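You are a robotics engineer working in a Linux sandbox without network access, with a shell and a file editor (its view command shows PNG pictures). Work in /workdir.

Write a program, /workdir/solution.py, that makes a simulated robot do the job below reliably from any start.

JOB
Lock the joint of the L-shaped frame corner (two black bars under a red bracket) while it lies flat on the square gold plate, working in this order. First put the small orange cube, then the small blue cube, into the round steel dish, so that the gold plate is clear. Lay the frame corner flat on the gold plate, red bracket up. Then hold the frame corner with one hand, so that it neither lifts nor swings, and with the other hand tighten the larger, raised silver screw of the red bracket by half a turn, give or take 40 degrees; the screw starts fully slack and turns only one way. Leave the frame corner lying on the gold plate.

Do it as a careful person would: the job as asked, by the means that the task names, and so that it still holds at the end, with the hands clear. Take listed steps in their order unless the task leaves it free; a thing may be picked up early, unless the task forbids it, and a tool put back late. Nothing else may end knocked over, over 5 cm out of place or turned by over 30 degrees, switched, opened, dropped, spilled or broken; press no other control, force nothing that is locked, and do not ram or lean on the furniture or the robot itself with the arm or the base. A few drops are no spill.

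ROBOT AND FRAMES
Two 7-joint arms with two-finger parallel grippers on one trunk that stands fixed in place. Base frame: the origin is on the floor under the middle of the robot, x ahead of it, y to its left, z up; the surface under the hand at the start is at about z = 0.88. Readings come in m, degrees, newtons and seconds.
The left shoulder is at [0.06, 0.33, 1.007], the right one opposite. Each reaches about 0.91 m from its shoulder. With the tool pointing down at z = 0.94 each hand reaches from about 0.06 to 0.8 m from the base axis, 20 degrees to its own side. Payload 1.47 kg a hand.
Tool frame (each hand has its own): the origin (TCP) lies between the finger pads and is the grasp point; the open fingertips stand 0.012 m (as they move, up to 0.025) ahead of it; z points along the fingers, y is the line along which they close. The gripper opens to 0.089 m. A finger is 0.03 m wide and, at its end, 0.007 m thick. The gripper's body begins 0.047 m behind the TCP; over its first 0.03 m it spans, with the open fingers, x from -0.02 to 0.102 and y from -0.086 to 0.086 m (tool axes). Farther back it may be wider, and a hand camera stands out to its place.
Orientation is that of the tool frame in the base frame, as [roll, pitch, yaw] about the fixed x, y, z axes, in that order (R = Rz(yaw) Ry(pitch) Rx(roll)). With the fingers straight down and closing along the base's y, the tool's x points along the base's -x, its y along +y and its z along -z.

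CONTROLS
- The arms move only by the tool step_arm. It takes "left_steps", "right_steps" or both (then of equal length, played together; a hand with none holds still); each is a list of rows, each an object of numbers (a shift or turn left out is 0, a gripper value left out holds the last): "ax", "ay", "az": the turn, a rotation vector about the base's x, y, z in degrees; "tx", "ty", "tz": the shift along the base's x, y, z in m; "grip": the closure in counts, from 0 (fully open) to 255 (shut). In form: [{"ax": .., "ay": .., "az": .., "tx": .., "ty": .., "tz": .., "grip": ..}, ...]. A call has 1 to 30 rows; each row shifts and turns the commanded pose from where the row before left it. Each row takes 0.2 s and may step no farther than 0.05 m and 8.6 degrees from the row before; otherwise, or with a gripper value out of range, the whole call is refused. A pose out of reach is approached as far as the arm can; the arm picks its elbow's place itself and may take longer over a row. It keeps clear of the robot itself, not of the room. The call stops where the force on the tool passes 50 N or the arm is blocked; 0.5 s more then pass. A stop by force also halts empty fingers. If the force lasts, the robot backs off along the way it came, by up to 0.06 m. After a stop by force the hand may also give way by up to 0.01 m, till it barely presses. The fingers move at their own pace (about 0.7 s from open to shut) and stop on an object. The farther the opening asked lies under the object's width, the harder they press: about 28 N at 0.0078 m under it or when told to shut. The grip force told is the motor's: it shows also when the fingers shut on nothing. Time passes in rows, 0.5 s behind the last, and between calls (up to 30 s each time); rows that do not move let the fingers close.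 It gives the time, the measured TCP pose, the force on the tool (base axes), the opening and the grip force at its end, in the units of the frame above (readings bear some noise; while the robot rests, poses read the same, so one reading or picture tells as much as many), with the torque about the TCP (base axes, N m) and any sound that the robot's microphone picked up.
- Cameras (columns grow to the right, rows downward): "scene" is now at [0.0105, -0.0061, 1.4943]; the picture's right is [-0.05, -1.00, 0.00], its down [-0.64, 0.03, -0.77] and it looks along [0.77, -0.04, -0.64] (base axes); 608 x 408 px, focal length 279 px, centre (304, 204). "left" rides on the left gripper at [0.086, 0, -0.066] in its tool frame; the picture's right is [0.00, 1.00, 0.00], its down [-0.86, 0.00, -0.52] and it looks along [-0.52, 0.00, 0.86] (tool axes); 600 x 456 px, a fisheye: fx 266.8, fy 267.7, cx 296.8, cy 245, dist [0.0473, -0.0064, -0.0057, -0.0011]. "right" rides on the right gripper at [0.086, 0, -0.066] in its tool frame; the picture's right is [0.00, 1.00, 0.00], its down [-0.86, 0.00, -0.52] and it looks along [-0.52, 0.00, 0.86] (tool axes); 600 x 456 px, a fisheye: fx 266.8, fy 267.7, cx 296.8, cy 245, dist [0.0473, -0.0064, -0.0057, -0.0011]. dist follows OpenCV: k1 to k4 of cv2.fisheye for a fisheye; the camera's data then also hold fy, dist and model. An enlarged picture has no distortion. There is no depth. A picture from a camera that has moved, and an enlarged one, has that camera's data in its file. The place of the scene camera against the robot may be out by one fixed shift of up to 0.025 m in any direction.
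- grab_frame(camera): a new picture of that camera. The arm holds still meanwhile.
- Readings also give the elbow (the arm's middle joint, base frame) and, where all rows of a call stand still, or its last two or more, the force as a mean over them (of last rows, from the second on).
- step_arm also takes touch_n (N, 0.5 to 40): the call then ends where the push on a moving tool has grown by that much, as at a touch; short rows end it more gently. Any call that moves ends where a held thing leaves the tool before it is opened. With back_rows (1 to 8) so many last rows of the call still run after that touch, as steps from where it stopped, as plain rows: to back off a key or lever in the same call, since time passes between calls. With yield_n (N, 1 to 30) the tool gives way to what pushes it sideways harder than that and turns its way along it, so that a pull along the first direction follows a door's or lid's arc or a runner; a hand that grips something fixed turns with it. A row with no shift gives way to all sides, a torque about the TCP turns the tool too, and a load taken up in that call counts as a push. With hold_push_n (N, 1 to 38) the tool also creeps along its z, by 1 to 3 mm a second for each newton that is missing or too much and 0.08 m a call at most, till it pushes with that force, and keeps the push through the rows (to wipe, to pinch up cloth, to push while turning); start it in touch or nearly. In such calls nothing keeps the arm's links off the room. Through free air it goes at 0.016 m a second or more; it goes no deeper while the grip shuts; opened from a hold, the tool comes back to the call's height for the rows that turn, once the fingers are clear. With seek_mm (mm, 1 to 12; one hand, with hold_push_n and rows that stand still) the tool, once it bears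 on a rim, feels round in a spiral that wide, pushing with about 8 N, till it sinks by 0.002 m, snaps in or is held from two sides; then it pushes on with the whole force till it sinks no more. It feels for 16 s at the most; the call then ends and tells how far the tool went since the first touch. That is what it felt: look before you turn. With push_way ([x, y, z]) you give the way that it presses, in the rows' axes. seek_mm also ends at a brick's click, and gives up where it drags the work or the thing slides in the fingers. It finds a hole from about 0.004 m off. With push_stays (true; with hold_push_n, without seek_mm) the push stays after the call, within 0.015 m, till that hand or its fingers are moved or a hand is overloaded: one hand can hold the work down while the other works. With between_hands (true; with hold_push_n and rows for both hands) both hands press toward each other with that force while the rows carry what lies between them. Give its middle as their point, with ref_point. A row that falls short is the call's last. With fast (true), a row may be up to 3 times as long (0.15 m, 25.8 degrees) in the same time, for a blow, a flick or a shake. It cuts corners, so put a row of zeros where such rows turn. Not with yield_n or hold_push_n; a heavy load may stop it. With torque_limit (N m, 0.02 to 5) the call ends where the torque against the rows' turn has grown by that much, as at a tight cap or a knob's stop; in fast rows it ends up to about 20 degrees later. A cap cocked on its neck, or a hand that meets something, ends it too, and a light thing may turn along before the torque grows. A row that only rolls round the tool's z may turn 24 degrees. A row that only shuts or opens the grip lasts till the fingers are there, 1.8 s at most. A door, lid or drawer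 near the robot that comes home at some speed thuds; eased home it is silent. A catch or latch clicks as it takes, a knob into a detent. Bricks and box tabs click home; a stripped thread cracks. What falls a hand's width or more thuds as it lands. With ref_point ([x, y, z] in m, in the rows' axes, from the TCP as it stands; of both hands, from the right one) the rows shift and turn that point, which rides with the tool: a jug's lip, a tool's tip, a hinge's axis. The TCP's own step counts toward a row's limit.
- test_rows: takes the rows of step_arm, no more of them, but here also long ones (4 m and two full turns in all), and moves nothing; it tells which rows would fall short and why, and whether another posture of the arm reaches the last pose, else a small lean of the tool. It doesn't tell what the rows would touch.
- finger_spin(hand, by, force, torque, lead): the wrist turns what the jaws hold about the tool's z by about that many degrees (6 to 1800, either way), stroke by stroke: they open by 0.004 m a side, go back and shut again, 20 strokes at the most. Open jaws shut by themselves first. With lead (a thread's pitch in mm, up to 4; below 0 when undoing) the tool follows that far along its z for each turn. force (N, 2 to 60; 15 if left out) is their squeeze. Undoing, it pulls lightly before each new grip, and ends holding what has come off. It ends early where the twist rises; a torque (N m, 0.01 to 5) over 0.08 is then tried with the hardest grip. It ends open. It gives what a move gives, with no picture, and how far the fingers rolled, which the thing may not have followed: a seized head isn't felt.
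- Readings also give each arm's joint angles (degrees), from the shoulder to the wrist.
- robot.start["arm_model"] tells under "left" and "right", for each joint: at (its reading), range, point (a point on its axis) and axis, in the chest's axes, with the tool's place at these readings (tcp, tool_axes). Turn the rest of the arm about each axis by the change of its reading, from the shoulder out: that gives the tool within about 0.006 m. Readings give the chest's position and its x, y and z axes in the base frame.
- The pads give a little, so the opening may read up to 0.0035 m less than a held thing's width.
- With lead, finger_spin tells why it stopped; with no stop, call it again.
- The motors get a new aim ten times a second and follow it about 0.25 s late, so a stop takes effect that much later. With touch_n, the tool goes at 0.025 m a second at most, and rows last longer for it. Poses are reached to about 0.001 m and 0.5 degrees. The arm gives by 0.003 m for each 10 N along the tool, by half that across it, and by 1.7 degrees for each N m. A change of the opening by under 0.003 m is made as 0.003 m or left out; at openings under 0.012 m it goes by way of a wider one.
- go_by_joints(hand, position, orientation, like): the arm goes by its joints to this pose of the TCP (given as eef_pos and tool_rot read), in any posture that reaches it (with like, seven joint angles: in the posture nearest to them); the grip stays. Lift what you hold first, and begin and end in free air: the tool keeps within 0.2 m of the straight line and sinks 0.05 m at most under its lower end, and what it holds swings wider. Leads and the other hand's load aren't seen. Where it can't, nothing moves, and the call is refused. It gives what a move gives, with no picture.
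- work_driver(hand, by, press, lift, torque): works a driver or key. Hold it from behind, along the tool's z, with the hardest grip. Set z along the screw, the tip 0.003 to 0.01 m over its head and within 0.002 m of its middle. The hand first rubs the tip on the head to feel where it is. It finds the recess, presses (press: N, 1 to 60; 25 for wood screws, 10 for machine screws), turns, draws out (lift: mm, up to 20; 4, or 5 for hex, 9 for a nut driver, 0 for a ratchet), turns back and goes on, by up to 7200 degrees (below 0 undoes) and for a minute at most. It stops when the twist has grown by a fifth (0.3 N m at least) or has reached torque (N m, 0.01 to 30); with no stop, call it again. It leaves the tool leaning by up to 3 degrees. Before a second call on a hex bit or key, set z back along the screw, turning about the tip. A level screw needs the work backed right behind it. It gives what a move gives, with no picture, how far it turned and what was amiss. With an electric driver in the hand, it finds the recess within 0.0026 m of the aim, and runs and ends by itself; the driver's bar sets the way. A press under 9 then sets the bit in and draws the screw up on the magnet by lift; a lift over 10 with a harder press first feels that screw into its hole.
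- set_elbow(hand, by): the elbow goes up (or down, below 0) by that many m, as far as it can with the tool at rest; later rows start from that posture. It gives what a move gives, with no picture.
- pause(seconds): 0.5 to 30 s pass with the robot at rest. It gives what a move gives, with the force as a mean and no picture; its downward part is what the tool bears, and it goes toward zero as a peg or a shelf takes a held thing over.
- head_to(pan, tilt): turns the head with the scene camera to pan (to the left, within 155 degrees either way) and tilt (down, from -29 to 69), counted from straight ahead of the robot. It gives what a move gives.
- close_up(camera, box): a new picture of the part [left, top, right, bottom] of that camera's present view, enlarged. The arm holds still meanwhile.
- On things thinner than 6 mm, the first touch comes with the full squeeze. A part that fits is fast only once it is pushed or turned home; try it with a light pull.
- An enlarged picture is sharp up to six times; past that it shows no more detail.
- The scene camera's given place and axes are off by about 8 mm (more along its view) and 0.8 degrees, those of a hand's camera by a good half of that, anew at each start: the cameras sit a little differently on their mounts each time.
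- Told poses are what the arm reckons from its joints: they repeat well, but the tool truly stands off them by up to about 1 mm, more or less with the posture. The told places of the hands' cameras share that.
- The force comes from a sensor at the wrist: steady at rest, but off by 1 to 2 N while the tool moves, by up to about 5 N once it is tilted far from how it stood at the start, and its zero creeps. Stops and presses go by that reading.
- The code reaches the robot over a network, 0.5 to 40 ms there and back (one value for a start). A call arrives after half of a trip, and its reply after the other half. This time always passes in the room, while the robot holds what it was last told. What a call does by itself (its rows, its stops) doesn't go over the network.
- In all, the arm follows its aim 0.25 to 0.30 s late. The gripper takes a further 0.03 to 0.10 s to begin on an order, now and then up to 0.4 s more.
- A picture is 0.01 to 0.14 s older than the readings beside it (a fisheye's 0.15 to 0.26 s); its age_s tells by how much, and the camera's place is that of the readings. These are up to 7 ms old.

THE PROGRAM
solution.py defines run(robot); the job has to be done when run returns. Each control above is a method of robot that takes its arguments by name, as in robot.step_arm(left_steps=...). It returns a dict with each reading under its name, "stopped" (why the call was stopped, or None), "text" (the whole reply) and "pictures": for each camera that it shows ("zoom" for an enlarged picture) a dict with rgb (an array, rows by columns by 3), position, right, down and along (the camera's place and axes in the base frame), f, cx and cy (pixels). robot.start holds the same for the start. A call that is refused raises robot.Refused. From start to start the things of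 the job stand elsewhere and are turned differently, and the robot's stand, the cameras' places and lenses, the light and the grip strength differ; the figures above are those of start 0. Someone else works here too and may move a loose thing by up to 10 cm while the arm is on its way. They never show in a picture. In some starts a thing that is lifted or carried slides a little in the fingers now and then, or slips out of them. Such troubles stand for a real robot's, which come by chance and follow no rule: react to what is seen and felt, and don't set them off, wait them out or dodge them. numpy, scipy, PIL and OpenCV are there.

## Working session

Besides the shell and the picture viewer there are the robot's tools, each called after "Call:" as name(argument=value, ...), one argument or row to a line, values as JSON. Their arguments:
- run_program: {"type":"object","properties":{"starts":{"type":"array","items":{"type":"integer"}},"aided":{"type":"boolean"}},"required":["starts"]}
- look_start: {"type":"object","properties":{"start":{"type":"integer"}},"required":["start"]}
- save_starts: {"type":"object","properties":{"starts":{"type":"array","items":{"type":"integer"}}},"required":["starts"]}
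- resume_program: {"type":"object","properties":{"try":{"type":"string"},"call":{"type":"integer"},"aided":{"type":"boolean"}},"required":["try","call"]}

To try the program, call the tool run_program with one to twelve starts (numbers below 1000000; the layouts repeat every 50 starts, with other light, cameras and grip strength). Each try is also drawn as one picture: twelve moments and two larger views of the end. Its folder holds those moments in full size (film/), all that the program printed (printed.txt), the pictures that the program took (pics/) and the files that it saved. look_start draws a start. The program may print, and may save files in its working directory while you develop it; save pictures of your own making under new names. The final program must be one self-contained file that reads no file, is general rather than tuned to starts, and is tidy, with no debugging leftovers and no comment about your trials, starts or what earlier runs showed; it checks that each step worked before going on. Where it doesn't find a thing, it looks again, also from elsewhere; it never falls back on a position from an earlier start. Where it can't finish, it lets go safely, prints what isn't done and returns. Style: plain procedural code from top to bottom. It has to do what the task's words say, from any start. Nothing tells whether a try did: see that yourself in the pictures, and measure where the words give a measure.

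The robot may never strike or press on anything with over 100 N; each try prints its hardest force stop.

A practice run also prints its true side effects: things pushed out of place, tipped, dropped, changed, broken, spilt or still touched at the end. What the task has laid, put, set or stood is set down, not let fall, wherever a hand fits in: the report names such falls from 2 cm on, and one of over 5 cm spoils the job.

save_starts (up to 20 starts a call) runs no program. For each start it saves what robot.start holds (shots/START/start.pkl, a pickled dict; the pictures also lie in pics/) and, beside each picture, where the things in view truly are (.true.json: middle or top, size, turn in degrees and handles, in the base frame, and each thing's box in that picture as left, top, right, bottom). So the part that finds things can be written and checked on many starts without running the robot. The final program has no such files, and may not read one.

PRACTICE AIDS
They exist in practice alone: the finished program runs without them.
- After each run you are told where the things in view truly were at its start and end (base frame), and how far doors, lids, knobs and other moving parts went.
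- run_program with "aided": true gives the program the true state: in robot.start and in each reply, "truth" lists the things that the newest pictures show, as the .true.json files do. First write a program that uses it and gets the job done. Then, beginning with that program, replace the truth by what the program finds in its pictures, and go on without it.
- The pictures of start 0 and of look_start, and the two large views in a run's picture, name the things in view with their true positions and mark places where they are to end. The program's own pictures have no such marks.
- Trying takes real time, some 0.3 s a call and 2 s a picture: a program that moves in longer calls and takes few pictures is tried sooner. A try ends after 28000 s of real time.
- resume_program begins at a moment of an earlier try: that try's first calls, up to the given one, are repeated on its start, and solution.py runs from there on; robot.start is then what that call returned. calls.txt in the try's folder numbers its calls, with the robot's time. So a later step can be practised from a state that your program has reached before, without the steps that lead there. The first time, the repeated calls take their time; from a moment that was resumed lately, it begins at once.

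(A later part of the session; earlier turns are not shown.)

```bash
cd /workdir; ls -R runs/002_start0; head -c 5000 runs/002_start0/printed.txt | tail -c 3500; cat runs/002_start0/calls.txt
```

```text
runs/002_start0:
calls.txt
film
film.png
pics
printed.txt
solution.py

runs/002_start0/film:
00_0s.png
01_0s.png
02_0s.png
03_7s.png
04_7s.png
05_7s.png
06_7s.png
07_7s.png
08_7s.png
09_7s.png
10_7s.png
11_7s.png

runs/002_start0/pics:
000_left.json
000_left.png
000_right.json
000_right.png
000_scene.json
000_scene.png
002_right.json
002_right.png
003_zoom.json
003_zoom.png
005_right.json
005_right.png
006_zoom.json
006_zoom.png
008_right.json
008_right.png
009_zoom.json
009_zoom.png
010_zoom.json
010_zoom.png
013_right.json
013_right.png
014_zoom.json
014_zoom.png
ue: [0.02, -0.03, 0.0]
left_gripper_width: 0.0888
left_grasp_force: 0.0
left_joint angles: [58.6, -17.6, -19.5, 96.2, -5.9, 100.3, -141.1]
left_elbow: [0.0532, 0.3739, 1.301]
right_eef_pos: [0.4407, -0.29, 0.9888]
right_tool_rot: [-180.0, -0.2, 180.0]
right_wrist_force: [-0.1, 0.5, -0.1]
right_torque: [-0.08, -0.03, 0.0]
right_gripper_width: 0.0888
right_grasp_force: 0.0
right_joint angles: [68.5, -31.3, -52.9, 129.7, -25.7, 72.4, -151.6]
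right_elbow: [0.053, -0.4619, 1.274]
right joints allow a turn about the tool's z of: [350.0, -60.0]
chest position: [0.0, -0.0001, 1.007]
chest axes: [[1.0, 0.0, 0.0], [0.0, 1.0, 0.0], [0.0, 0.0, 1.0]]
head pan, tilt: [-3.1, 39.6]
dict_keys(['stopped', 'text', 'time_s', 'left_eef_pos', 'left_tool_rot', 'left_wrist_force', 'left_torque', 'left_gripper_width', 'left_grasp_force', 'left_joint angles', 'left_elbow', 'right_eef_pos', 'right_tool_rot', 'right_wrist_force', 'right_torque', 'right_gripper_width', 'right_grasp_force', 'right_joint angles', 'right_elbow', "right joints allow a turn about the tool's z of", 'chest position', 'chest axes', 'head pan, tilt', 'truth', 'pictures']) dict_keys([])
taken
dict_keys(['stopped', 'text', 'taken', 'truth', 'pictures'])
2.77 times; it has an f, cx and cy of its own
{'position': array([ 0.3553, -0.2902,  1.0561]), 'right': array([-0.e+00,  1.e+00,  3.e-04]), 'down': array([ 8.571e-01, -2.000e-04,  5.150e-01]), 'along': array([ 5.150e-01,  3.000e-04, -8.571e-01]), 'f': 738.3, 'cx': 289.4, 'cy': 362.0, 'age_s': 0.233} (600, 600, 3)
{'position': array([ 0.0103, -0.0062,  1.4943]), 'right': array([-5.410e-02, -9.985e-01, -1.000e-04]), 'down': array([-0.6363,  0.0345, -0.7707]), 'along': array([ 0.7695, -0.0416, -0.6372]), 'f': 1628.7, 'cx': -255.5, 'cy': -93.3, 'age_s': 0.07} (408, 608, 3)
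[{'name': 'orange test cube', 'centre': [0.47, 0.02, 0.891], 'size': [0.02, 0.02, 0.02], 'yaw': -90.0, 'tilt': 0, 'foot_top_z': [0.881, 0.901]}, {'name': 'steel parts dish', 'centre': [0.653, -0.011, 0.901], 'size': [0.15, 0.146, 0.042], 'yaw': 167.0, 'tilt': 0, 'foot_top_z': [0.88, 0.922]}, {'name': 'blue test cube', 'centre': [0.43, 0.08, 0.891], 'size': [0.02, 0.02, 0.02], 'yaw': -90.0, 'tilt': 0, 'foot_top_z': [0.881, 0.901]}, {'name': 'frame corner', 'centre': [0.389, -0.262, 0.889], 'size': [0.12, 0.078, 0.019], 'yaw': 122.0, 'tilt': 0, 'foot_top_z': [0.88, 0.899]}, {'name': 'gold build plate', 'top': [0.45, 0.05, 0.881], 'size': [0.11, 0.11], 'yaw': -90.0}, {'name': 'frame corner screw', 'centre': [0.427, -0.264, 0.902], 'moves': 'turns', 'axis': [0.0, 0.0, -1.0], 'pivot': [0.427, -0.264, 0.9], 'now': 0.0, 'shut_open': [0.0, 1440.0]}, {'name': 'spares case latch', 'centre': [0.606, -0.28, 0.965], 'handles': [[0.602, -0.277, 0.965]], 'moves': 'slides', 'axis': [-0.58, -0.82, 0.0], 'now': 0.0, 'shut_open': [0.0, 0.026]}, {'name': 'spares case lid', 'centre': [0.666, -0.323, 0.977], 'handles': [[0.643, -0.233, 0.974]], 'moves': 'turns', 'axis': [0.58, 0.82, 0.0], 'pivot': [0.721, -0.361, 0.968], 'now': -0.0, 'shut_open': [0.0, 96.0]}, {'name': 'spares case', 'centre': [0.664, -0.321, 0.924], 'size': [0.23, 0.134, 0.088], 'yaw': -125.0, 'tilt': 0, 'foot_top_z': [0.88, 0.968]}, {'name': 'gold build plate', 'centre': [0.45, 0.05, 0.881], 'size': [0.122, 0.122, 0.001], 'yaw': -90.0, 'tilt': 0, 'foot_top_z': [0.88, 0.881]}, {'name': 'printer door', 'centre': [0.793, -0.471, 1.053], 'handles': [[0.707, -0.43, 1.04]], 'moves': 'turns', 'axis': [0.0, 0.0, 1.0], 'pivot': [0.894, -0.51 2.2 s step_arm
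2 2.2 s grab_frame
3 2.3 s close_up
4 3.5 s step_arm
5 3.5 s grab_frame
6 3.6 s close_up
7 4.8 s step_arm
8 4.8 s grab_frame
9 4.9 s close_up
10 4.9 s close_up
11 6.7 s step_arm
12 6.8 s grab_frame
13 6.8 s close_up
```

View /workdir/runs/002_start0/film.png

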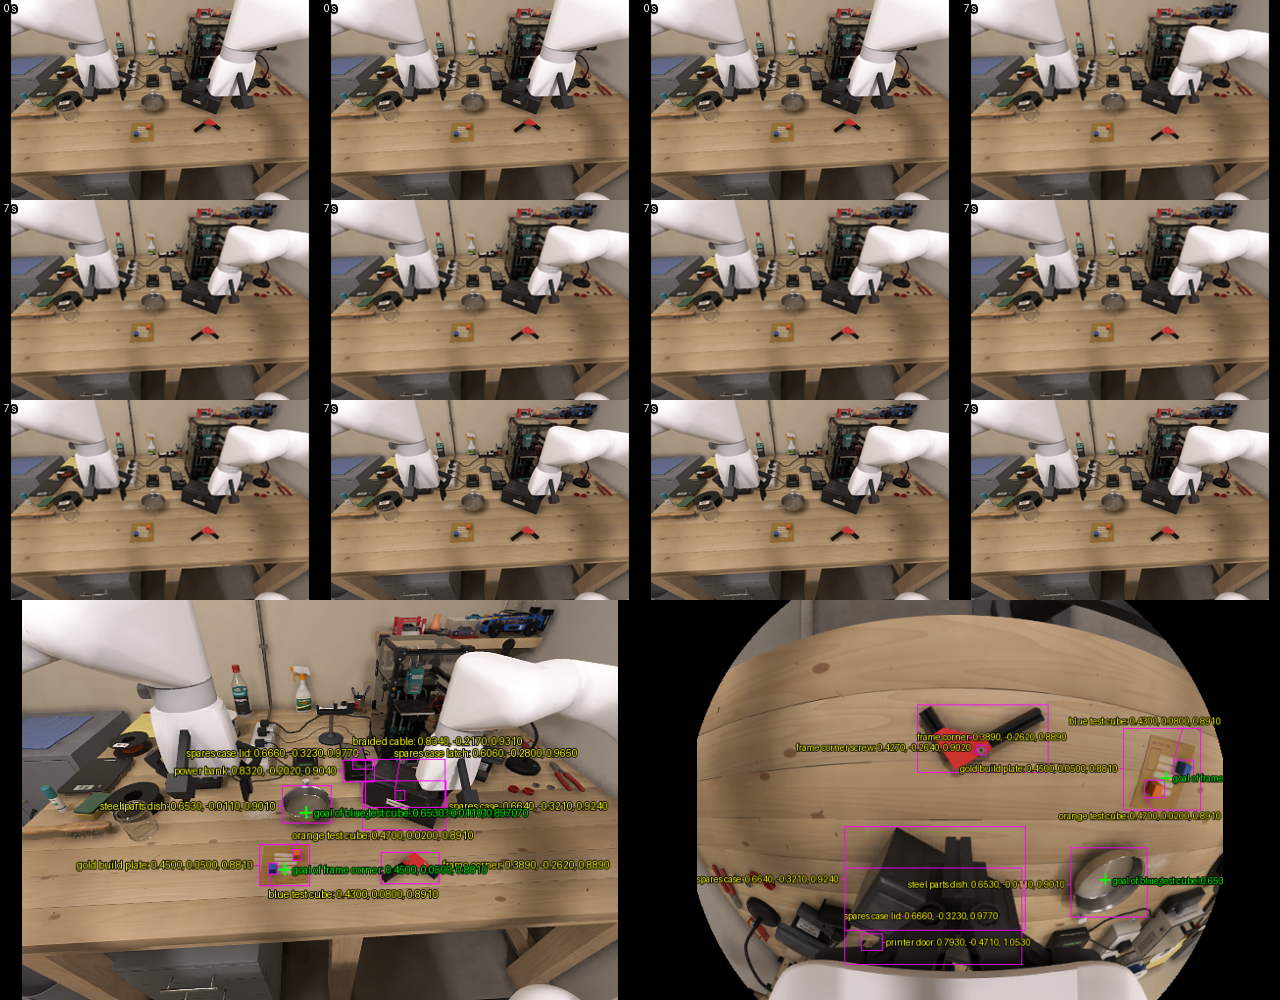

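```bash
cd /workdir; cat > mont.py <<'E'
import sys
from PIL import Image
out=sys.argv[1]; cols=int(sys.argv[2]); fs=sys.argv[3:]
ims=[Image.open(f).convert('RGB') for f in fs]
w=max(i.width for i in ims); h=max(i.height for i in ims)
rows=(len(ims)+cols-1)//cols
W=Image.new('RGB',(w*cols,h*rows))
for k,i in enumerate(ims): W.paste(i,((k%cols)*w,(k//cols)*h))
W.save(out)
E
P=runs/002_start0/pics; python3 mont.py pics/a.png 3 $P/002_right.png $P/005_right.png $P/008_right.png $P/003_zoom.png $P/006_zoom.png $P/009_zoom.png
```

```text
(no output)
```

View /workdir/pics/a.png

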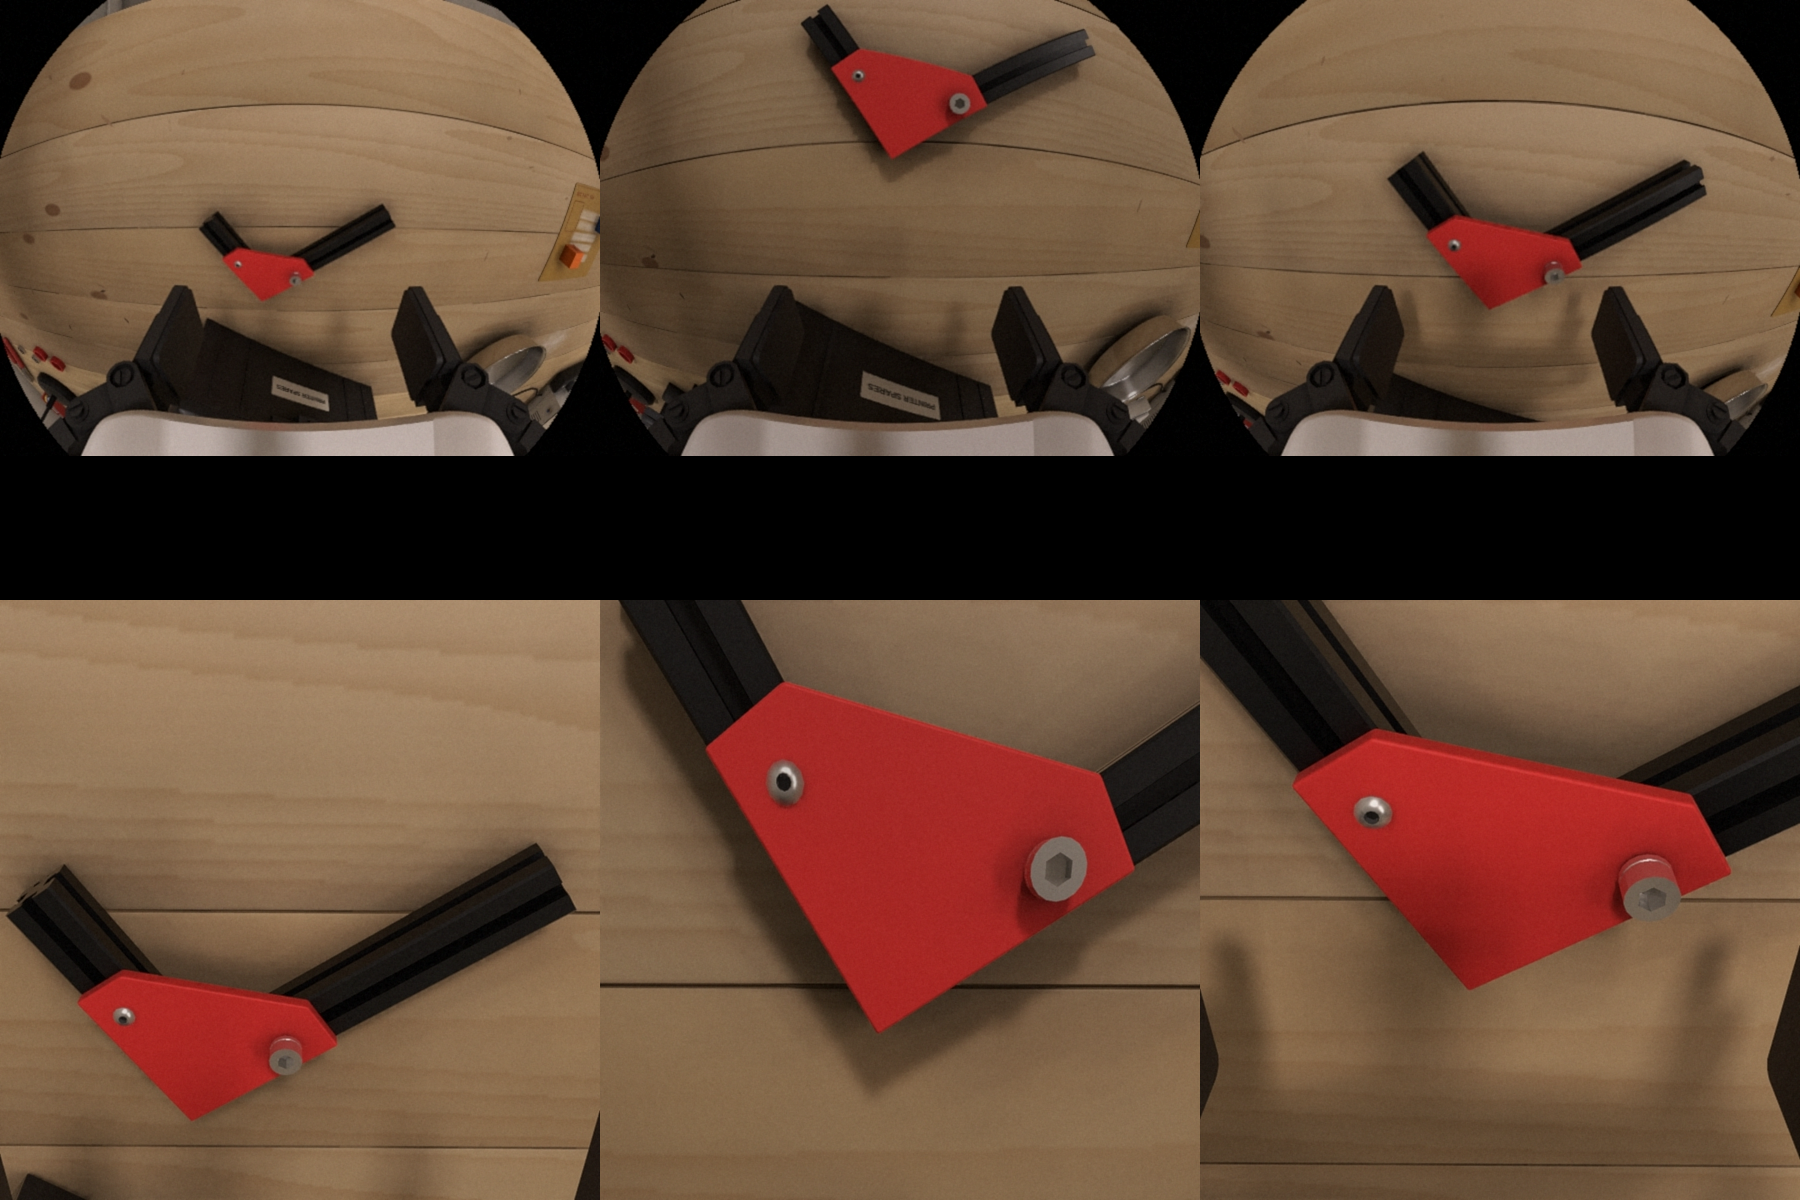

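```bash
cd /workdir; cat > cam.py <<'E'
import numpy as np, cv2, json
from PIL import Image
def load(f):
    p=json.load(open(f.replace('.png','.json')))
    p={k:(np.array(v) if isinstance(v,list) else v) for k,v in p.items()}
    p['rgb']=np.array(Image.open(f).convert('RGB'))
    return p
def project(p,P):
    d=np.asarray(P,float)-p['position']
    x,y,z=d@p['right'],d@p['down'],d@p['along']
    if p.get('model')=='fisheye':
        r=np.hypot(x,y)+1e-12; t=np.arctan2(r,z); k=p['dist']
        td=t*(1+k[0]*t**2+k[1]*t**4+k[2]*t**6+k[3]*t**8)
        return np.stack([p['cx']+p['f']*td*x/r,p['cy']+p['fy']*td*y/r],-1)
    return np.stack([p['cx']+p['f']*x/z,p['cy']+p.get('fy',p['f'])*y/z],-1)
def top(p,c,z,half,res):
    n=int(2*half/res)
    g=(np.arange(n)-(n-1)/2)*res
    X,Y=np.meshgrid(c[0]-g,c[1]-g,indexing='ij')
    uv=project(p,np.stack([X,Y,np.full_like(X,z)],-1)).astype(np.float32)
    return cv2.remap(p['rgb'],uv[...,0],uv[...,1],cv2.INTER_CUBIC)
E
python3 -c "
from cam import *
P='runs/002_start0/pics/'
ims=[top(load(P+f),(0.389,-0.262),0.899,0.09,0.0003) for f in ['002_right.png','005_right.png','008_right.png','003_zoom.png','006_zoom.png','009_zoom.png']]
Image.fromarray(np.vstack([np.hstack(ims[:3]),np.hstack(ims[3:])])).save('pics/a.png')
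"; python3 mont.py pics/b.png 3 runs/002_start0/pics/010_zoom.png runs/002_start0/pics/013_right.png runs/002_start0/pics/014_zoom.png
```

```text
(no output)
```

View /workdir/pics/a.png

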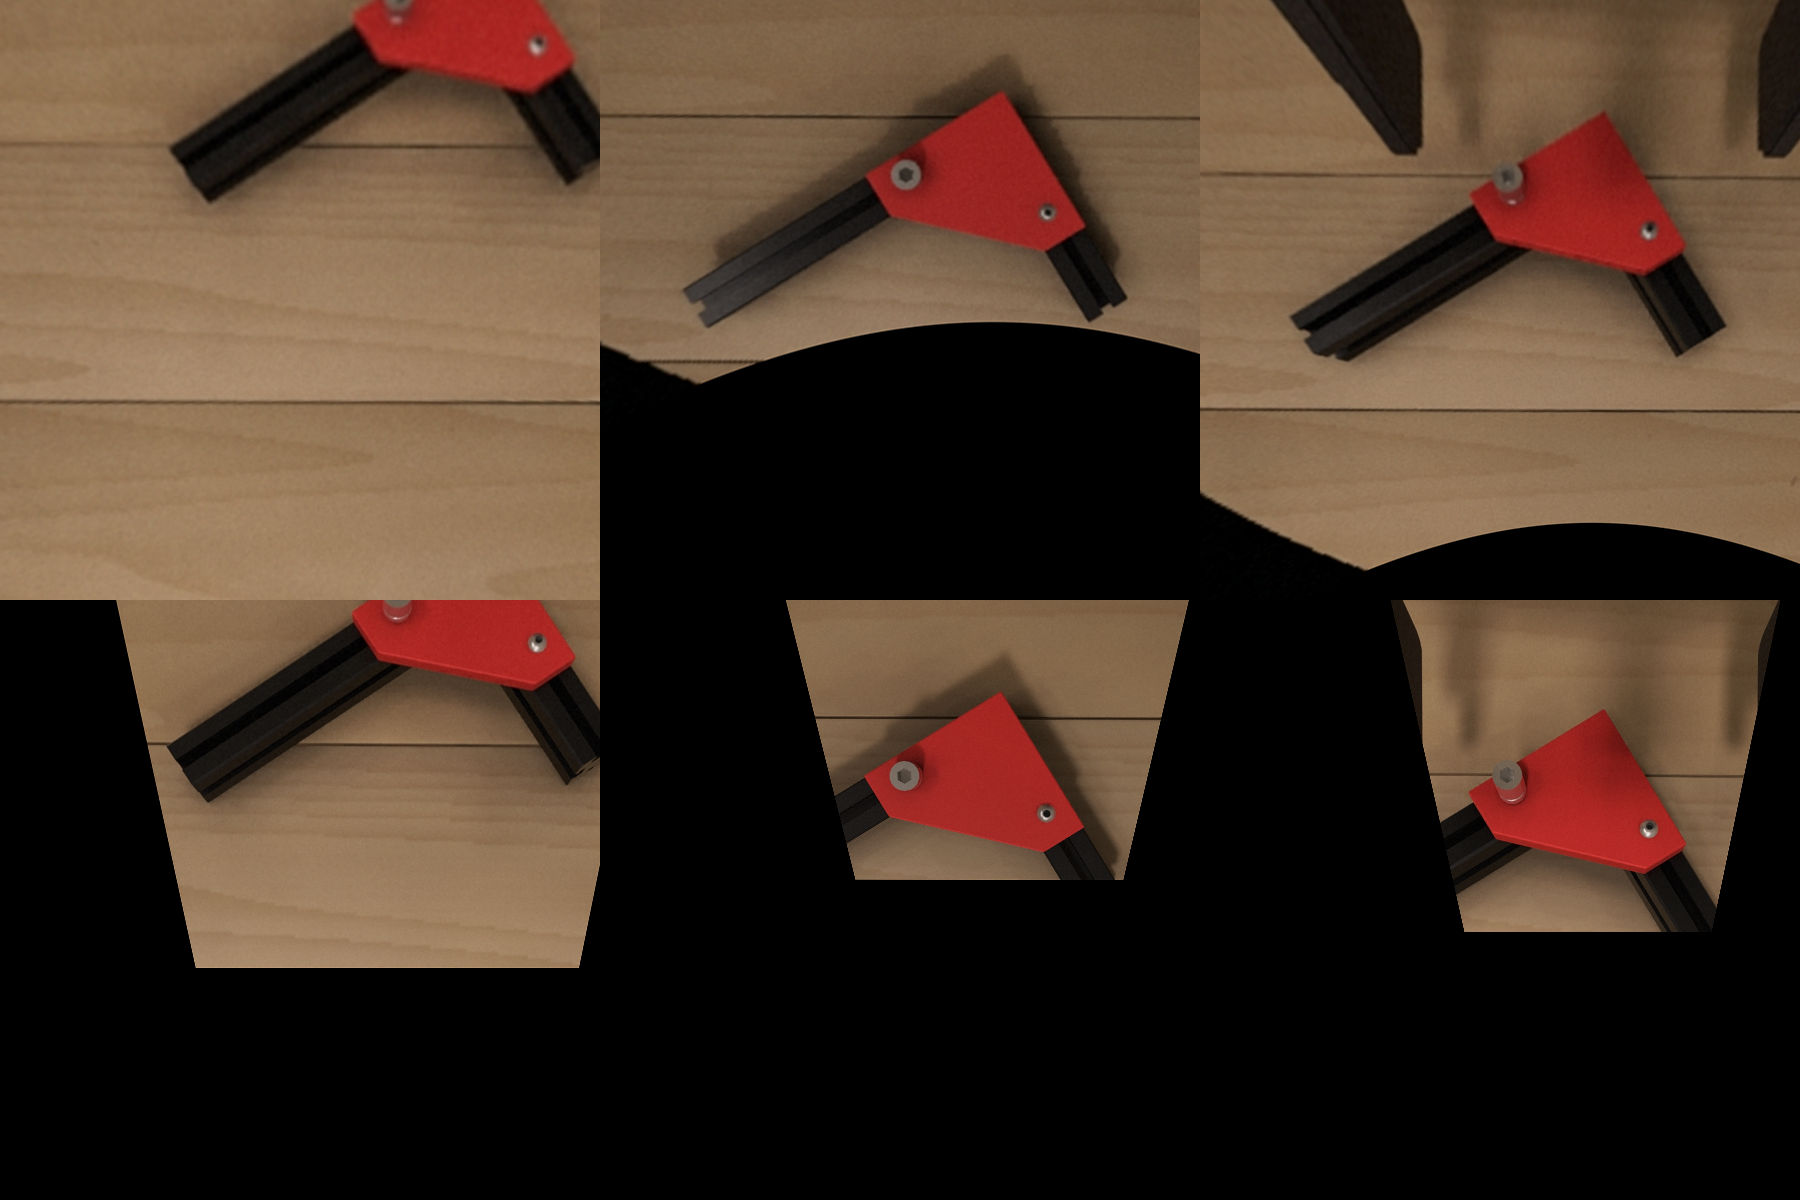

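View /workdir/pics/b.png

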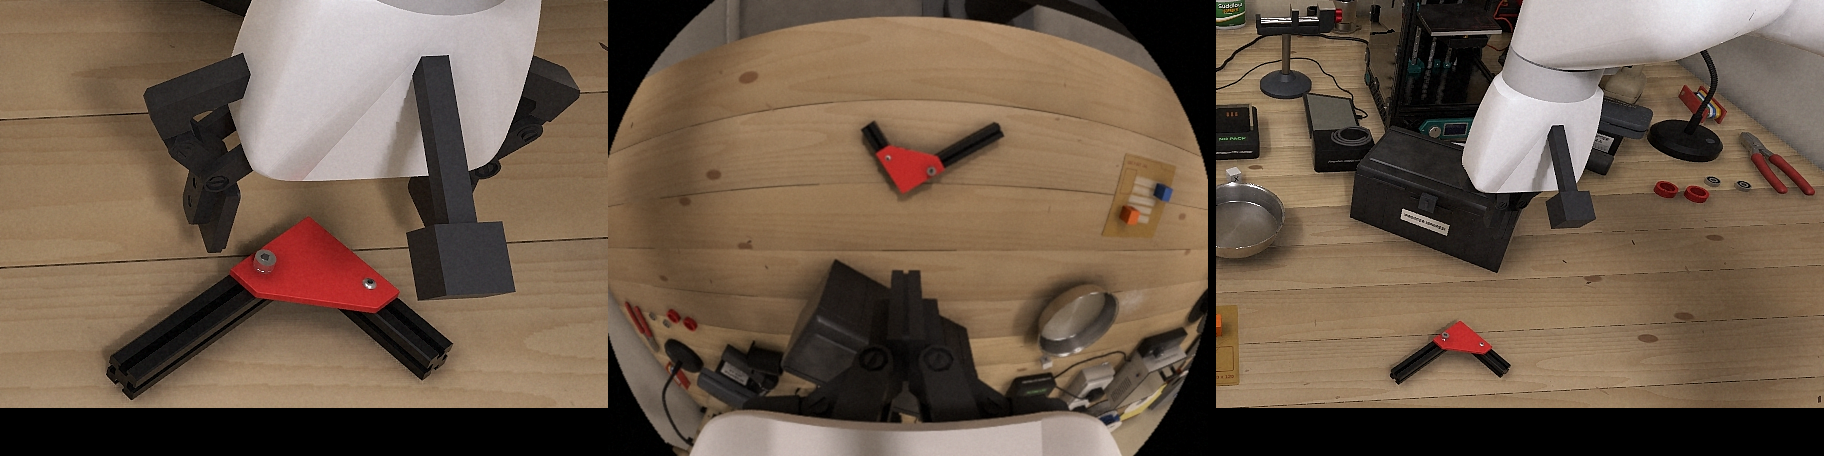

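```bash
cd /workdir; cat > devlib.py <<'E'
import numpy as np, json
from scipy.spatial.transform import Rotation as Rot
from PIL import Image
S={}
def upd(r):
    S.update(r); return r
def pose(h):
    return np.array(S[h+'_eef_pos']), Rot.from_euler('xyz',S[h+'_tool_rot'],degrees=True)
def down(cam,tilt=0):
    # cam: heading of the tool's x (camera side); tilt: body leans to the camera side
    return Rot.from_euler('z',cam,degrees=True)*Rot.from_euler('y',tilt,degrees=True)*Rot.from_euler('x',180,degrees=True)
def rows_to(h,p,R,grip=None,step=0.03):
    p0,R0=pose(h)
    d=np.array(p)-p0; rv=(R*R0.inv()).as_rotvec(degrees=True)
    n=int(max(1,np.ceil(np.linalg.norm(d)/step),np.ceil(np.linalg.norm(rv)/8)))
    row=dict(tx=d[0]/n,ty=d[1]/n,tz=d[2]/n,ax=rv[0]/n,ay=rv[1]/n,az=rv[2]/n)
    row={k:float(v) for k,v in row.items()}
    if grip is not None: row['grip']=grip
    return [row]*n
def move(robot,h,p,R,grip=None,step=0.03,**kw):
    return upd(robot.step_arm(**{h+'_steps':rows_to(h,p,R,grip,step)},**kw))
def grip(robot,h,g):
    return upd(robot.step_arm(**{h+'_steps':[dict(grip=g)]}))
def brief(tag,h):
    print(tag,h,S['time_s'],S[h+'_eef_pos'],S[h+'_tool_rot'],'F',S[h+'_wrist_force'],'T',S[h+'_torque'],'w',S[h+'_gripper_width'],S[h+'_grasp_force'],'j',S[h+'_joint angles'],'stop:',S['stopped'])
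def truth(r):
    return {t['name']:t for t in r['truth'] if 'centre' in t}
E
cat > exp.py <<'E'
def run(robot):
    upd(robot.start)
    T=truth(robot.start)
    h='left'
    move(robot,h,[0.38,0.22,0.93],down(180)); brief('hover',h)
    for g in [0,60,120,160,190,210,225,255]:
        grip(robot,h,g); brief('grip %d'%g,h)
        move(robot,h,[0.38,0.22,0.885],down(180),step=0.002,touch_n=3); brief('touch',h)
        if g==0: print(S['text'])
        upd(robot.pause(seconds=0.5)); brief('rest',h)
        move(robot,h,[0.38,0.22,0.92],down(180))
    move(robot,h,[0.38,0.22,1.0],down(180))
    d=truth(robot.grab_frame(camera='scene'))['steel parts dish']['centre']
    for dx in [0,0.03]:
        move(robot,h,[d[0],d[1]+dx,1.0],down(180))
        robot.grab_frame(camera=h)
        move(robot,h,[d[0],d[1]+dx,0.93],down(180))
        move(robot,h,[d[0],d[1]+dx,0.89],down(180),step=0.002,touch_n=3); brief('dish touch',h)
        upd(robot.pause(seconds=0.5)); brief('rest',h)
        robot.grab_frame(camera=h)
        robot.close_up(camera='scene',box=[230,120,380,240])
        move(robot,h,[d[0],d[1]+dx,1.0],down(180))
    move(robot,h,[0.45,0.1,1.05],down(180))
    for cam in [270,360]:
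        move(robot,h,[0.45,0.1,1.05],down(cam),grip=200); brief('cam',h)
        robot.close_up(camera='scene',box=[130,60,380,260])
        robot.grab_frame(camera='right')
E
cat devlib.py exp.py > solution.py
```

```text
(no output)
```

Call:
run_program(
  starts=[0],
  aided=true,
)

```text
start 0: the program ran to its end; ended at 74 s after 58 calls; force stops 0; side effects: none; picture: runs/003_start0/film.png
truly, at the start (base frame, m): orange test cube middle [0.47, 0.02, 0.891], turned -90.0 degrees; steel parts dish middle [0.653, -0.011, 0.901], turned 167.0 degrees; blue test cube middle [0.43, 0.08, 0.891], turned -90.0 degrees; frame corner middle [0.441, -0.29, 0.889], turned 124.0 degrees; gold build plate top [0.45, 0.05, 0.881], turned -90.0 degrees; gold build plate middle [0.45, 0.05, 0.881], turned -90.0 degrees; spares case latch middle [0.606, -0.28, 0.965], slid to 0.0 (shut 0.0, open 0.026); spares case lid middle [0.666, -0.323, 0.977], turned to -0.0 degrees (shut 0.0, open 96.0); spares case middle [0.664, -0.321, 0.924], turned -125.0 degrees
truly, at the end (base frame, m): orange test cube middle [0.47, 0.02, 0.891], turned -90.0 degrees; steel parts dish middle [0.653, -0.011, 0.901], turned 167.0 degrees; blue test cube middle [0.43, 0.08, 0.891], turned -90.0 degrees; frame corner middle [0.441, -0.29, 0.889], turned 124.0 degrees; gold build plate top [0.45, 0.05, 0.881], turned -90.0 degrees; frame corner screw middle [0.479, -0.291, 0.902], turned to 0.0 degrees (shut 0.0, open 1440.0); gold build plate middle [0.45, 0.05, 0.881], turned -90.0 degrees; spares case latch middle [0.606, -0.28, 0.965], slid to 0.0 (shut 0.0, open 0.026); white test cube middle [0.788, -0.01, 0.89], turned -65.0 degrees; spares case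 lid middle [0.666, -0.323, 0.977], turned to -0.0 degrees (shut 0.0, open 96.0); glass wash jar middle [0.59, 0.47, 0.925], turned -90.0 degrees; filament dryer cord middle [0.859, 0.141, 0.891]; filament dryer dial middle [0.804, 0.33, 0.923], turned to 0.0 degrees (shut 0.0, open 180.0); spares case middle [0.664, -0.321, 0.924], turned -125.0 degrees
truly, parts that move: spares case latch slides from 0 (shut) to 26 (open) mm: 0 at the start, 0 to 0 on the way, 0 at the end; spares case lid turns from 0 (shut) to 96 (open) degrees: -0 at the start, -0 to -0 on the way, -0 at the end; filament dryer dial turns from 0 (shut) to 180 (open) degrees: 0 at the start, 0 to 0 on the way, 0 at the end; top bench drawer unit drawer slides from 0 (shut) to 455 (open) mm: 0 at the start, 0 to 0 on the way, 0 at the end; frame corner screw turns from 0 (shut) to 1440 (open) degrees: 0 at the start, 0 to 0 on the way, 0 at the end
9052] [-179.8, -0.1, -180.0] F [-0.1, 0.2, 0.7] T [-0.03, -0.02, 0.0] w 0.01 0.1 j [49.7, -24.3, -30.0, 148.3, -14.5, 54.0, -149.3] stop: stopped in row 10 (left hand): the force on the tool changed by as much as was asked; the commanded pose now lies on the row's line, as far along as the tool got
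rest left 41.9 [0.3801, 0.2205, 0.9052] [-179.8, -0.1, -180.0] F [0.1, 0.3, 0.7] T [-0.05, 0.0, 0.0] w 0.01 0.1 j [49.7, -24.3, -30.0, 148.3, -14.5, 53.9, -149.4] stop: None
grip 255 left 43.6 [0.3801, 0.2205, 0.9205] [179.7, 0.0, 180.0] F [-0.3, 0.3, -0.3] T [-0.05, -0.04, 0.0] w 0.0 23.0 j [49.5, -25.6, -28.9, 146.6, -14.7, 57.1, -148.7] stop: None
touch left 46.1 [0.3803, 0.2202, 0.9044] [179.7, 0.0, 180.0] F [-0.4, -0.2, 0.4] T [0.04, -0.01, 0.01] w 0.0 22.8 j [49.6, -23.9, -29.6, 148.2, -14.7, 53.9, -149.0] stop: stopped in row 10 (left hand): the force on the tool changed by as much as was asked; the commanded pose now lies on the row's line, as far along as the tool got
rest left 47.2 [0.3804, 0.2202, 0.9044] [179.7, 0.0, 180.0] F [-0.1, -0.3, 0.1] T [0.04, 0.0, 0.01] w 0.0 22.2 j [49.6, -23.9, -29.6, 148.2, -14.7, 53.9, -149.0] stop: None
dish touch left 55.8 [0.6534, -0.0111, 0.9182] [179.9, -0.1, -179.9] F [-0.7, 0.4, 0.6] T [-0.01, -0.07, 0.0] w 0.0 22.6 j [35.2, 50.4, -11.1, 51.0, 8.6, 79.4, -153.5] stop: stopped in row 8 (left hand): the force on the tool changed by as much as was asked; the commanded pose now lies on the row's line, as far along as the tool got
rest left 56.8 [0.6534, -0.0111, 0.9182] [179.9, -0.1, -179.9] F [-0.5, 0.2, 0.0] T [-0.03, -0.06, -0.01] w 0.0 22.3 j [35.2, 50.4, -11.1, 51.0, 8.7, 79.4, -153.5] stop: None
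dish touch left 63.2 [0.6536, 0.0185, 0.918] [179.9, 0.0, 180.0] F [-0.3, 0.0, 0.5] T [0.0, -0.03, 0.0] w 0.0 22.5 j [30.6, 44.9, -5.2, 59.9, 3.7, 75.3, -154.0] stop: stopped in row 9 (left hand): the force on the tool changed by as much as was asked; the commanded pose now lies on the row's line, as far along as the tool got
rest left 64.2 [0.6537, 0.0185, 0.918] [179.9, 0.0, 180.0] F [-0.3, 0.0, 0.1] T [0.0, -0.03, 0.0] w 0.0 22.7 j [30.7, 44.9, -5.2, 60.0, 3.7, 75.3, -154.0] stop: None
cam left 70.8 [0.4504, 0.1001, 1.0505] [180.0, -0.1, -89.9] F [-0.3, -0.2, 0.1] T [0.03, -0.04, 0.0] w 0.0188 0.0 j [28.1, -5.2, 2.2, 109.0, 0.3, 76.2, -59.6] stop: None
cam left 73.9 [0.4504, 0.1001, 1.0503] [180.0, 0.0, 0.1] F [-0.2, 0.3, -0.5] T [-0.05, -0.03, 0.0] w 0.0188 0.1 j [23.9, -5.2, 6.3, 109.0, 0.6, 76.2, 30.2] stop: None
```

```bash
cd /workdir; cut -c1-190 runs/003_start0/printed.txt | grep -v "^left\|^right\|^chest\|^head" | head -40; ls runs/003_start0/pics | grep png; P=runs/003_start0/pics; python3 mont.py pics/a.png 3 $(ls $P/*.png | tail -10 | head -9)
```

```text
hover left 2.6 [0.3806, 0.2204, 0.93] [-180.0, 0.0, -179.9] F [0.0, 0.4, 0.1] T [-0.06, -0.01, 0.0] w 0.0888 0.0 j [50.5, -26.7, -29.6, 145.5, -15.0, 59.0, -148.5] stop: None
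grip 0 left 3.4 [0.3808, 0.2202, 0.9306] [-180.0, 0.1, -180.0] F [-0.1, 0.4, 0.1] T [-0.05, -0.02, 0.0] w 0.0888 0.1 j [50.5, -26.8, -29.5, 145.5, -15.0, 59.0, -148.4] stop: None
touch left 8.2 [0.3805, 0.2202, 0.8924] [-180.0, 0.0, -180.0] F [-0.4, 0.2, 0.4] T [-0.01, -0.05, 0.01] w 0.0888 0.5 j [50.7, -22.9, -31.3, 149.4, -15.0, 51.3, -149.0] stop: stopped in row 2
time_s: 8.2
stopped in row 21 (left hand): the force on the tool changed by as much as was asked; the commanded pose now lies on the row's line, as far along as the tool got
rest left 9.3 [0.3805, 0.2201, 0.8924] [-180.0, 0.1, -180.0] F [-0.5, 0.2, 0.2] T [-0.02, -0.06, 0.0] w 0.0888 0.3 j [50.6, -22.9, -31.3, 149.5, -15.1, 51.3, -149.0] stop: None
grip 60 left 11.1 [0.3802, 0.2198, 0.9199] [-180.0, 0.0, -180.0] F [-0.3, 0.1, 0.1] T [-0.02, -0.05, 0.0] w 0.068 0.0 j [50.3, -25.8, -29.8, 146.7, -14.9, 57.0, -148.7] stop: None
touch left 14.1 [0.3796, 0.2196, 0.8994] [-180.0, 0.0, -180.0] F [-0.2, 0.0, 0.8] T [-0.01, -0.04, 0.0] w 0.068 0.3 j [50.4, -23.7, -30.7, 148.8, -14.9, 52.9, -148.9] stop: stopped in row 13
rest left 15.2 [0.3797, 0.2196, 0.8994] [-180.0, 0.0, -180.0] F [-0.3, 0.2, 0.3] T [-0.03, -0.04, 0.01] w 0.068 0.1 j [50.4, -23.7, -30.7, 148.8, -14.9, 52.8, -148.9] stop: None
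grip 120 left 17.0 [0.3802, 0.2208, 0.9204] [-179.9, 0.0, -180.0] F [-0.2, 0.1, -0.1] T [-0.02, -0.03, 0.0] w 0.0468 0.0 j [50.1, -25.9, -29.7, 146.8, -14.9, 57.0, -148.8] stop: None
touch left 19.6 [0.3805, 0.2205, 0.9034] [-180.0, 0.0, -180.0] F [-0.1, 0.2, 0.3] T [-0.03, 0.0, 0.0] w 0.0468 0.0 j [50.2, -24.1, -30.4, 148.4, -14.9, 53.6, -149.0] stop: stopped in row 11 
rest left 20.7 [0.3806, 0.2206, 0.9035] [-180.0, 0.0, -180.0] F [-0.1, 0.3, 0.2] T [-0.04, -0.01, 0.01] w 0.0468 0.1 j [50.2, -24.1, -30.4, 148.4, -14.8, 53.6, -149.0] stop: None
grip 160 left 22.5 [0.3795, 0.2196, 0.9196] [-179.9, 0.1, -180.0] F [0.2, -0.1, -0.2] T [0.01, 0.04, -0.01] w 0.0328 0.1 j [50.0, -25.9, -29.4, 146.9, -14.8, 56.8, -148.6] stop: None
touch left 25.0 [0.3799, 0.2197, 0.9048] [-180.0, 0.0, -180.0] F [-0.1, -0.1, 0.5] T [0.0, -0.03, 0.01] w 0.0328 0.0 j [50.1, -24.3, -30.1, 148.3, -14.8, 53.9, -148.9] stop: stopped in row 1
rest left 26.0 [0.3799, 0.2196, 0.9048] [-179.9, 0.1, -180.0] F [-0.2, 0.2, 0.1] T [-0.02, -0.02, 0.0] w 0.0328 0.0 j [50.1, -24.3, -30.1, 148.4, -14.8, 53.8, -148.9] stop: None
grip 190 left 27.8 [0.3795, 0.22, 0.9203] [179.6, -0.3, -180.0] F [-0.4, 0.0, -0.3] T [0.0, -0.07, 0.0] w 0.0228 0.1 j [50.0, -25.5, -29.2, 146.4, -14.7, 57.6, -148.7] stop: None
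touch left 30.2 [0.3798, 0.2203, 0.9055] [179.6, -0.3, -180.0] F [-0.2, 0.0, 0.2] T [0.0, -0.04, 0.0] w 0.0228 0.0 j [50.0, -23.9, -29.9, 147.9, -14.7, 54.6, -148.9] stop: stopped in row 9 (
rest left 31.3 [0.3799, 0.2202, 0.9055] [179.6, -0.3, -180.0] F [-0.2, -0.1, 0.3] T [0.01, -0.04, 0.0] w 0.0228 0.0 j [50.1, -23.9, -29.9, 147.8, -14.7, 54.6, -148.9] stop: None
grip 210 left 33.1 [0.3792, 0.2199, 0.9198] [-179.9, 0.2, -180.0] F [-0.2, 0.3, -0.4] T [-0.05, -0.03, 0.0] w 0.016 0.1 j [49.7, -26.0, -29.2, 147.0, -14.8, 56.7, -148.7] stop: None
touch left 35.5 [0.38, 0.2197, 0.9053] [-179.9, 0.1, -180.0] F [0.0, 0.4, 0.3] T [-0.03, 0.02, 0.0] w 0.016 0.2 j [49.8, -24.3, -29.9, 148.3, -14.7, 53.8, -149.0] stop: stopped in row 10 (le
rest left 36.6 [0.38, 0.2196, 0.9053] [-179.9, 0.2, -180.0] F [0.1, 0.2, 0.0] T [-0.02, 0.01, 0.0] w 0.016 0.1 j [49.8, -24.4, -29.9, 148.4, -14.7, 53.8, -149.0] stop: None
grip 225 left 38.4 [0.3793, 0.2207, 0.9202] [-179.8, -0.1, -180.0] F [-0.4, 0.2, -0.5] T [-0.03, -0.06, 0.0] w 0.01 0.2 j [49.6, -25.9, -29.2, 146.9, -14.5, 57.0, -149.1] stop: None
touch left 40.8 [0.3801, 0.2205, 0.9052] [-179.8, -0.1, -180.0] F [-0.1, 0.2, 0.7] T [-0.03, -0.02, 0.0] w 0.01 0.1 j [49.7, -24.3, -30.0, 148.3, -14.5, 54.0, -149.3] stop: stopped in row 10
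rest left 41.9 [0.3801, 0.2205, 0.9052] [-179.8, -0.1, -180.0] F [0.1, 0.3, 0.7] T [-0.05, 0.0, 0.0] w 0.01 0.1 j [49.7, -24.3, -30.0, 148.3, -14.5, 53.9, -149.4] stop: None
grip 255 left 43.6 [0.3801, 0.2205, 0.9205] [179.7, 0.0, 180.0] F [-0.3, 0.3, -0.3] T [-0.05, -0.04, 0.0] w 0.0 23.0 j [49.5, -25.6, -28.9, 146.6, -14.7, 57.1, -148.7] stop: None
touch left 46.1 [0.3803, 0.2202, 0.9044] [179.7, 0.0, 180.0] F [-0.4, -0.2, 0.4] T [0.04, -0.01, 0.01] w 0.0 22.8 j [49.6, -23.9, -29.6, 148.2, -14.7, 53.9, -149.0] stop: stopped in row 10 (
rest left 47.2 [0.3804, 0.2202, 0.9044] [179.7, 0.0, 180.0] F [-0.1, -0.3, 0.1] T [0.04, 0.0, 0.01] w 0.0 22.2 j [49.6, -23.9, -29.6, 148.2, -14.7, 53.9, -149.0] stop: None
dish touch left 55.8 [0.6534, -0.0111, 0.9182] [179.9, -0.1, -179.9] F [-0.7, 0.4, 0.6] T [-0.01, -0.07, 0.0] w 0.0 22.6 j [35.2, 50.4, -11.1, 51.0, 8.6, 79.4, -153.5] stop: stopped in row 8
rest left 56.8 [0.6534, -0.0111, 0.9182] [179.9, -0.1, -179.9] F [-0.5, 0.2, 0.0] T [-0.03, -0.06, -0.01] w 0.0 22.3 j [35.2, 50.4, -11.1, 51.0, 8.7, 79.4, -153.5] stop: None
dish touch left 63.2 [0.6536, 0.0185, 0.918] [179.9, 0.0, 180.0] F [-0.3, 0.0, 0.5] T [0.0, -0.03, 0.0] w 0.0 22.5 j [30.6, 44.9, -5.2, 59.9, 3.7, 75.3, -154.0] stop: stopped in row 9 (left 
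rest left 64.2 [0.6537, 0.0185, 0.918] [179.9, 0.0, 180.0] F [-0.3, 0.0, 0.1] T [0.0, -0.03, 0.0] w 0.0 22.7 j [30.7, 44.9, -5.2, 60.0, 3.7, 75.3, -154.0] stop: None
cam left 70.8 [0.4504, 0.1001, 1.0505] [180.0, -0.1, -89.9] F [-0.3, -0.2, 0.1] T [0.03, -0.04, 0.0] w 0.0188 0.0 j [28.1, -5.2, 2.2, 109.0, 0.3, 76.2, -59.6] stop: None
cam left 73.9 [0.4504, 0.1001, 1.0503] [180.0, 0.0, 0.1] F [-0.2, 0.3, -0.5] T [-0.05, -0.03, 0.0] w 0.0188 0.1 j [23.9, -5.2, 6.3, 109.0, 0.6, 76.2, 30.2] stop: None
000_left.png
000_right.png
000_scene.png
043_scene.png
045_left.png
050_left.png
051_zoom.png
054_left.png
059_left.png
060_zoom.png
065_zoom.png
066_right.png
068_zoom.png
069_right.png
```

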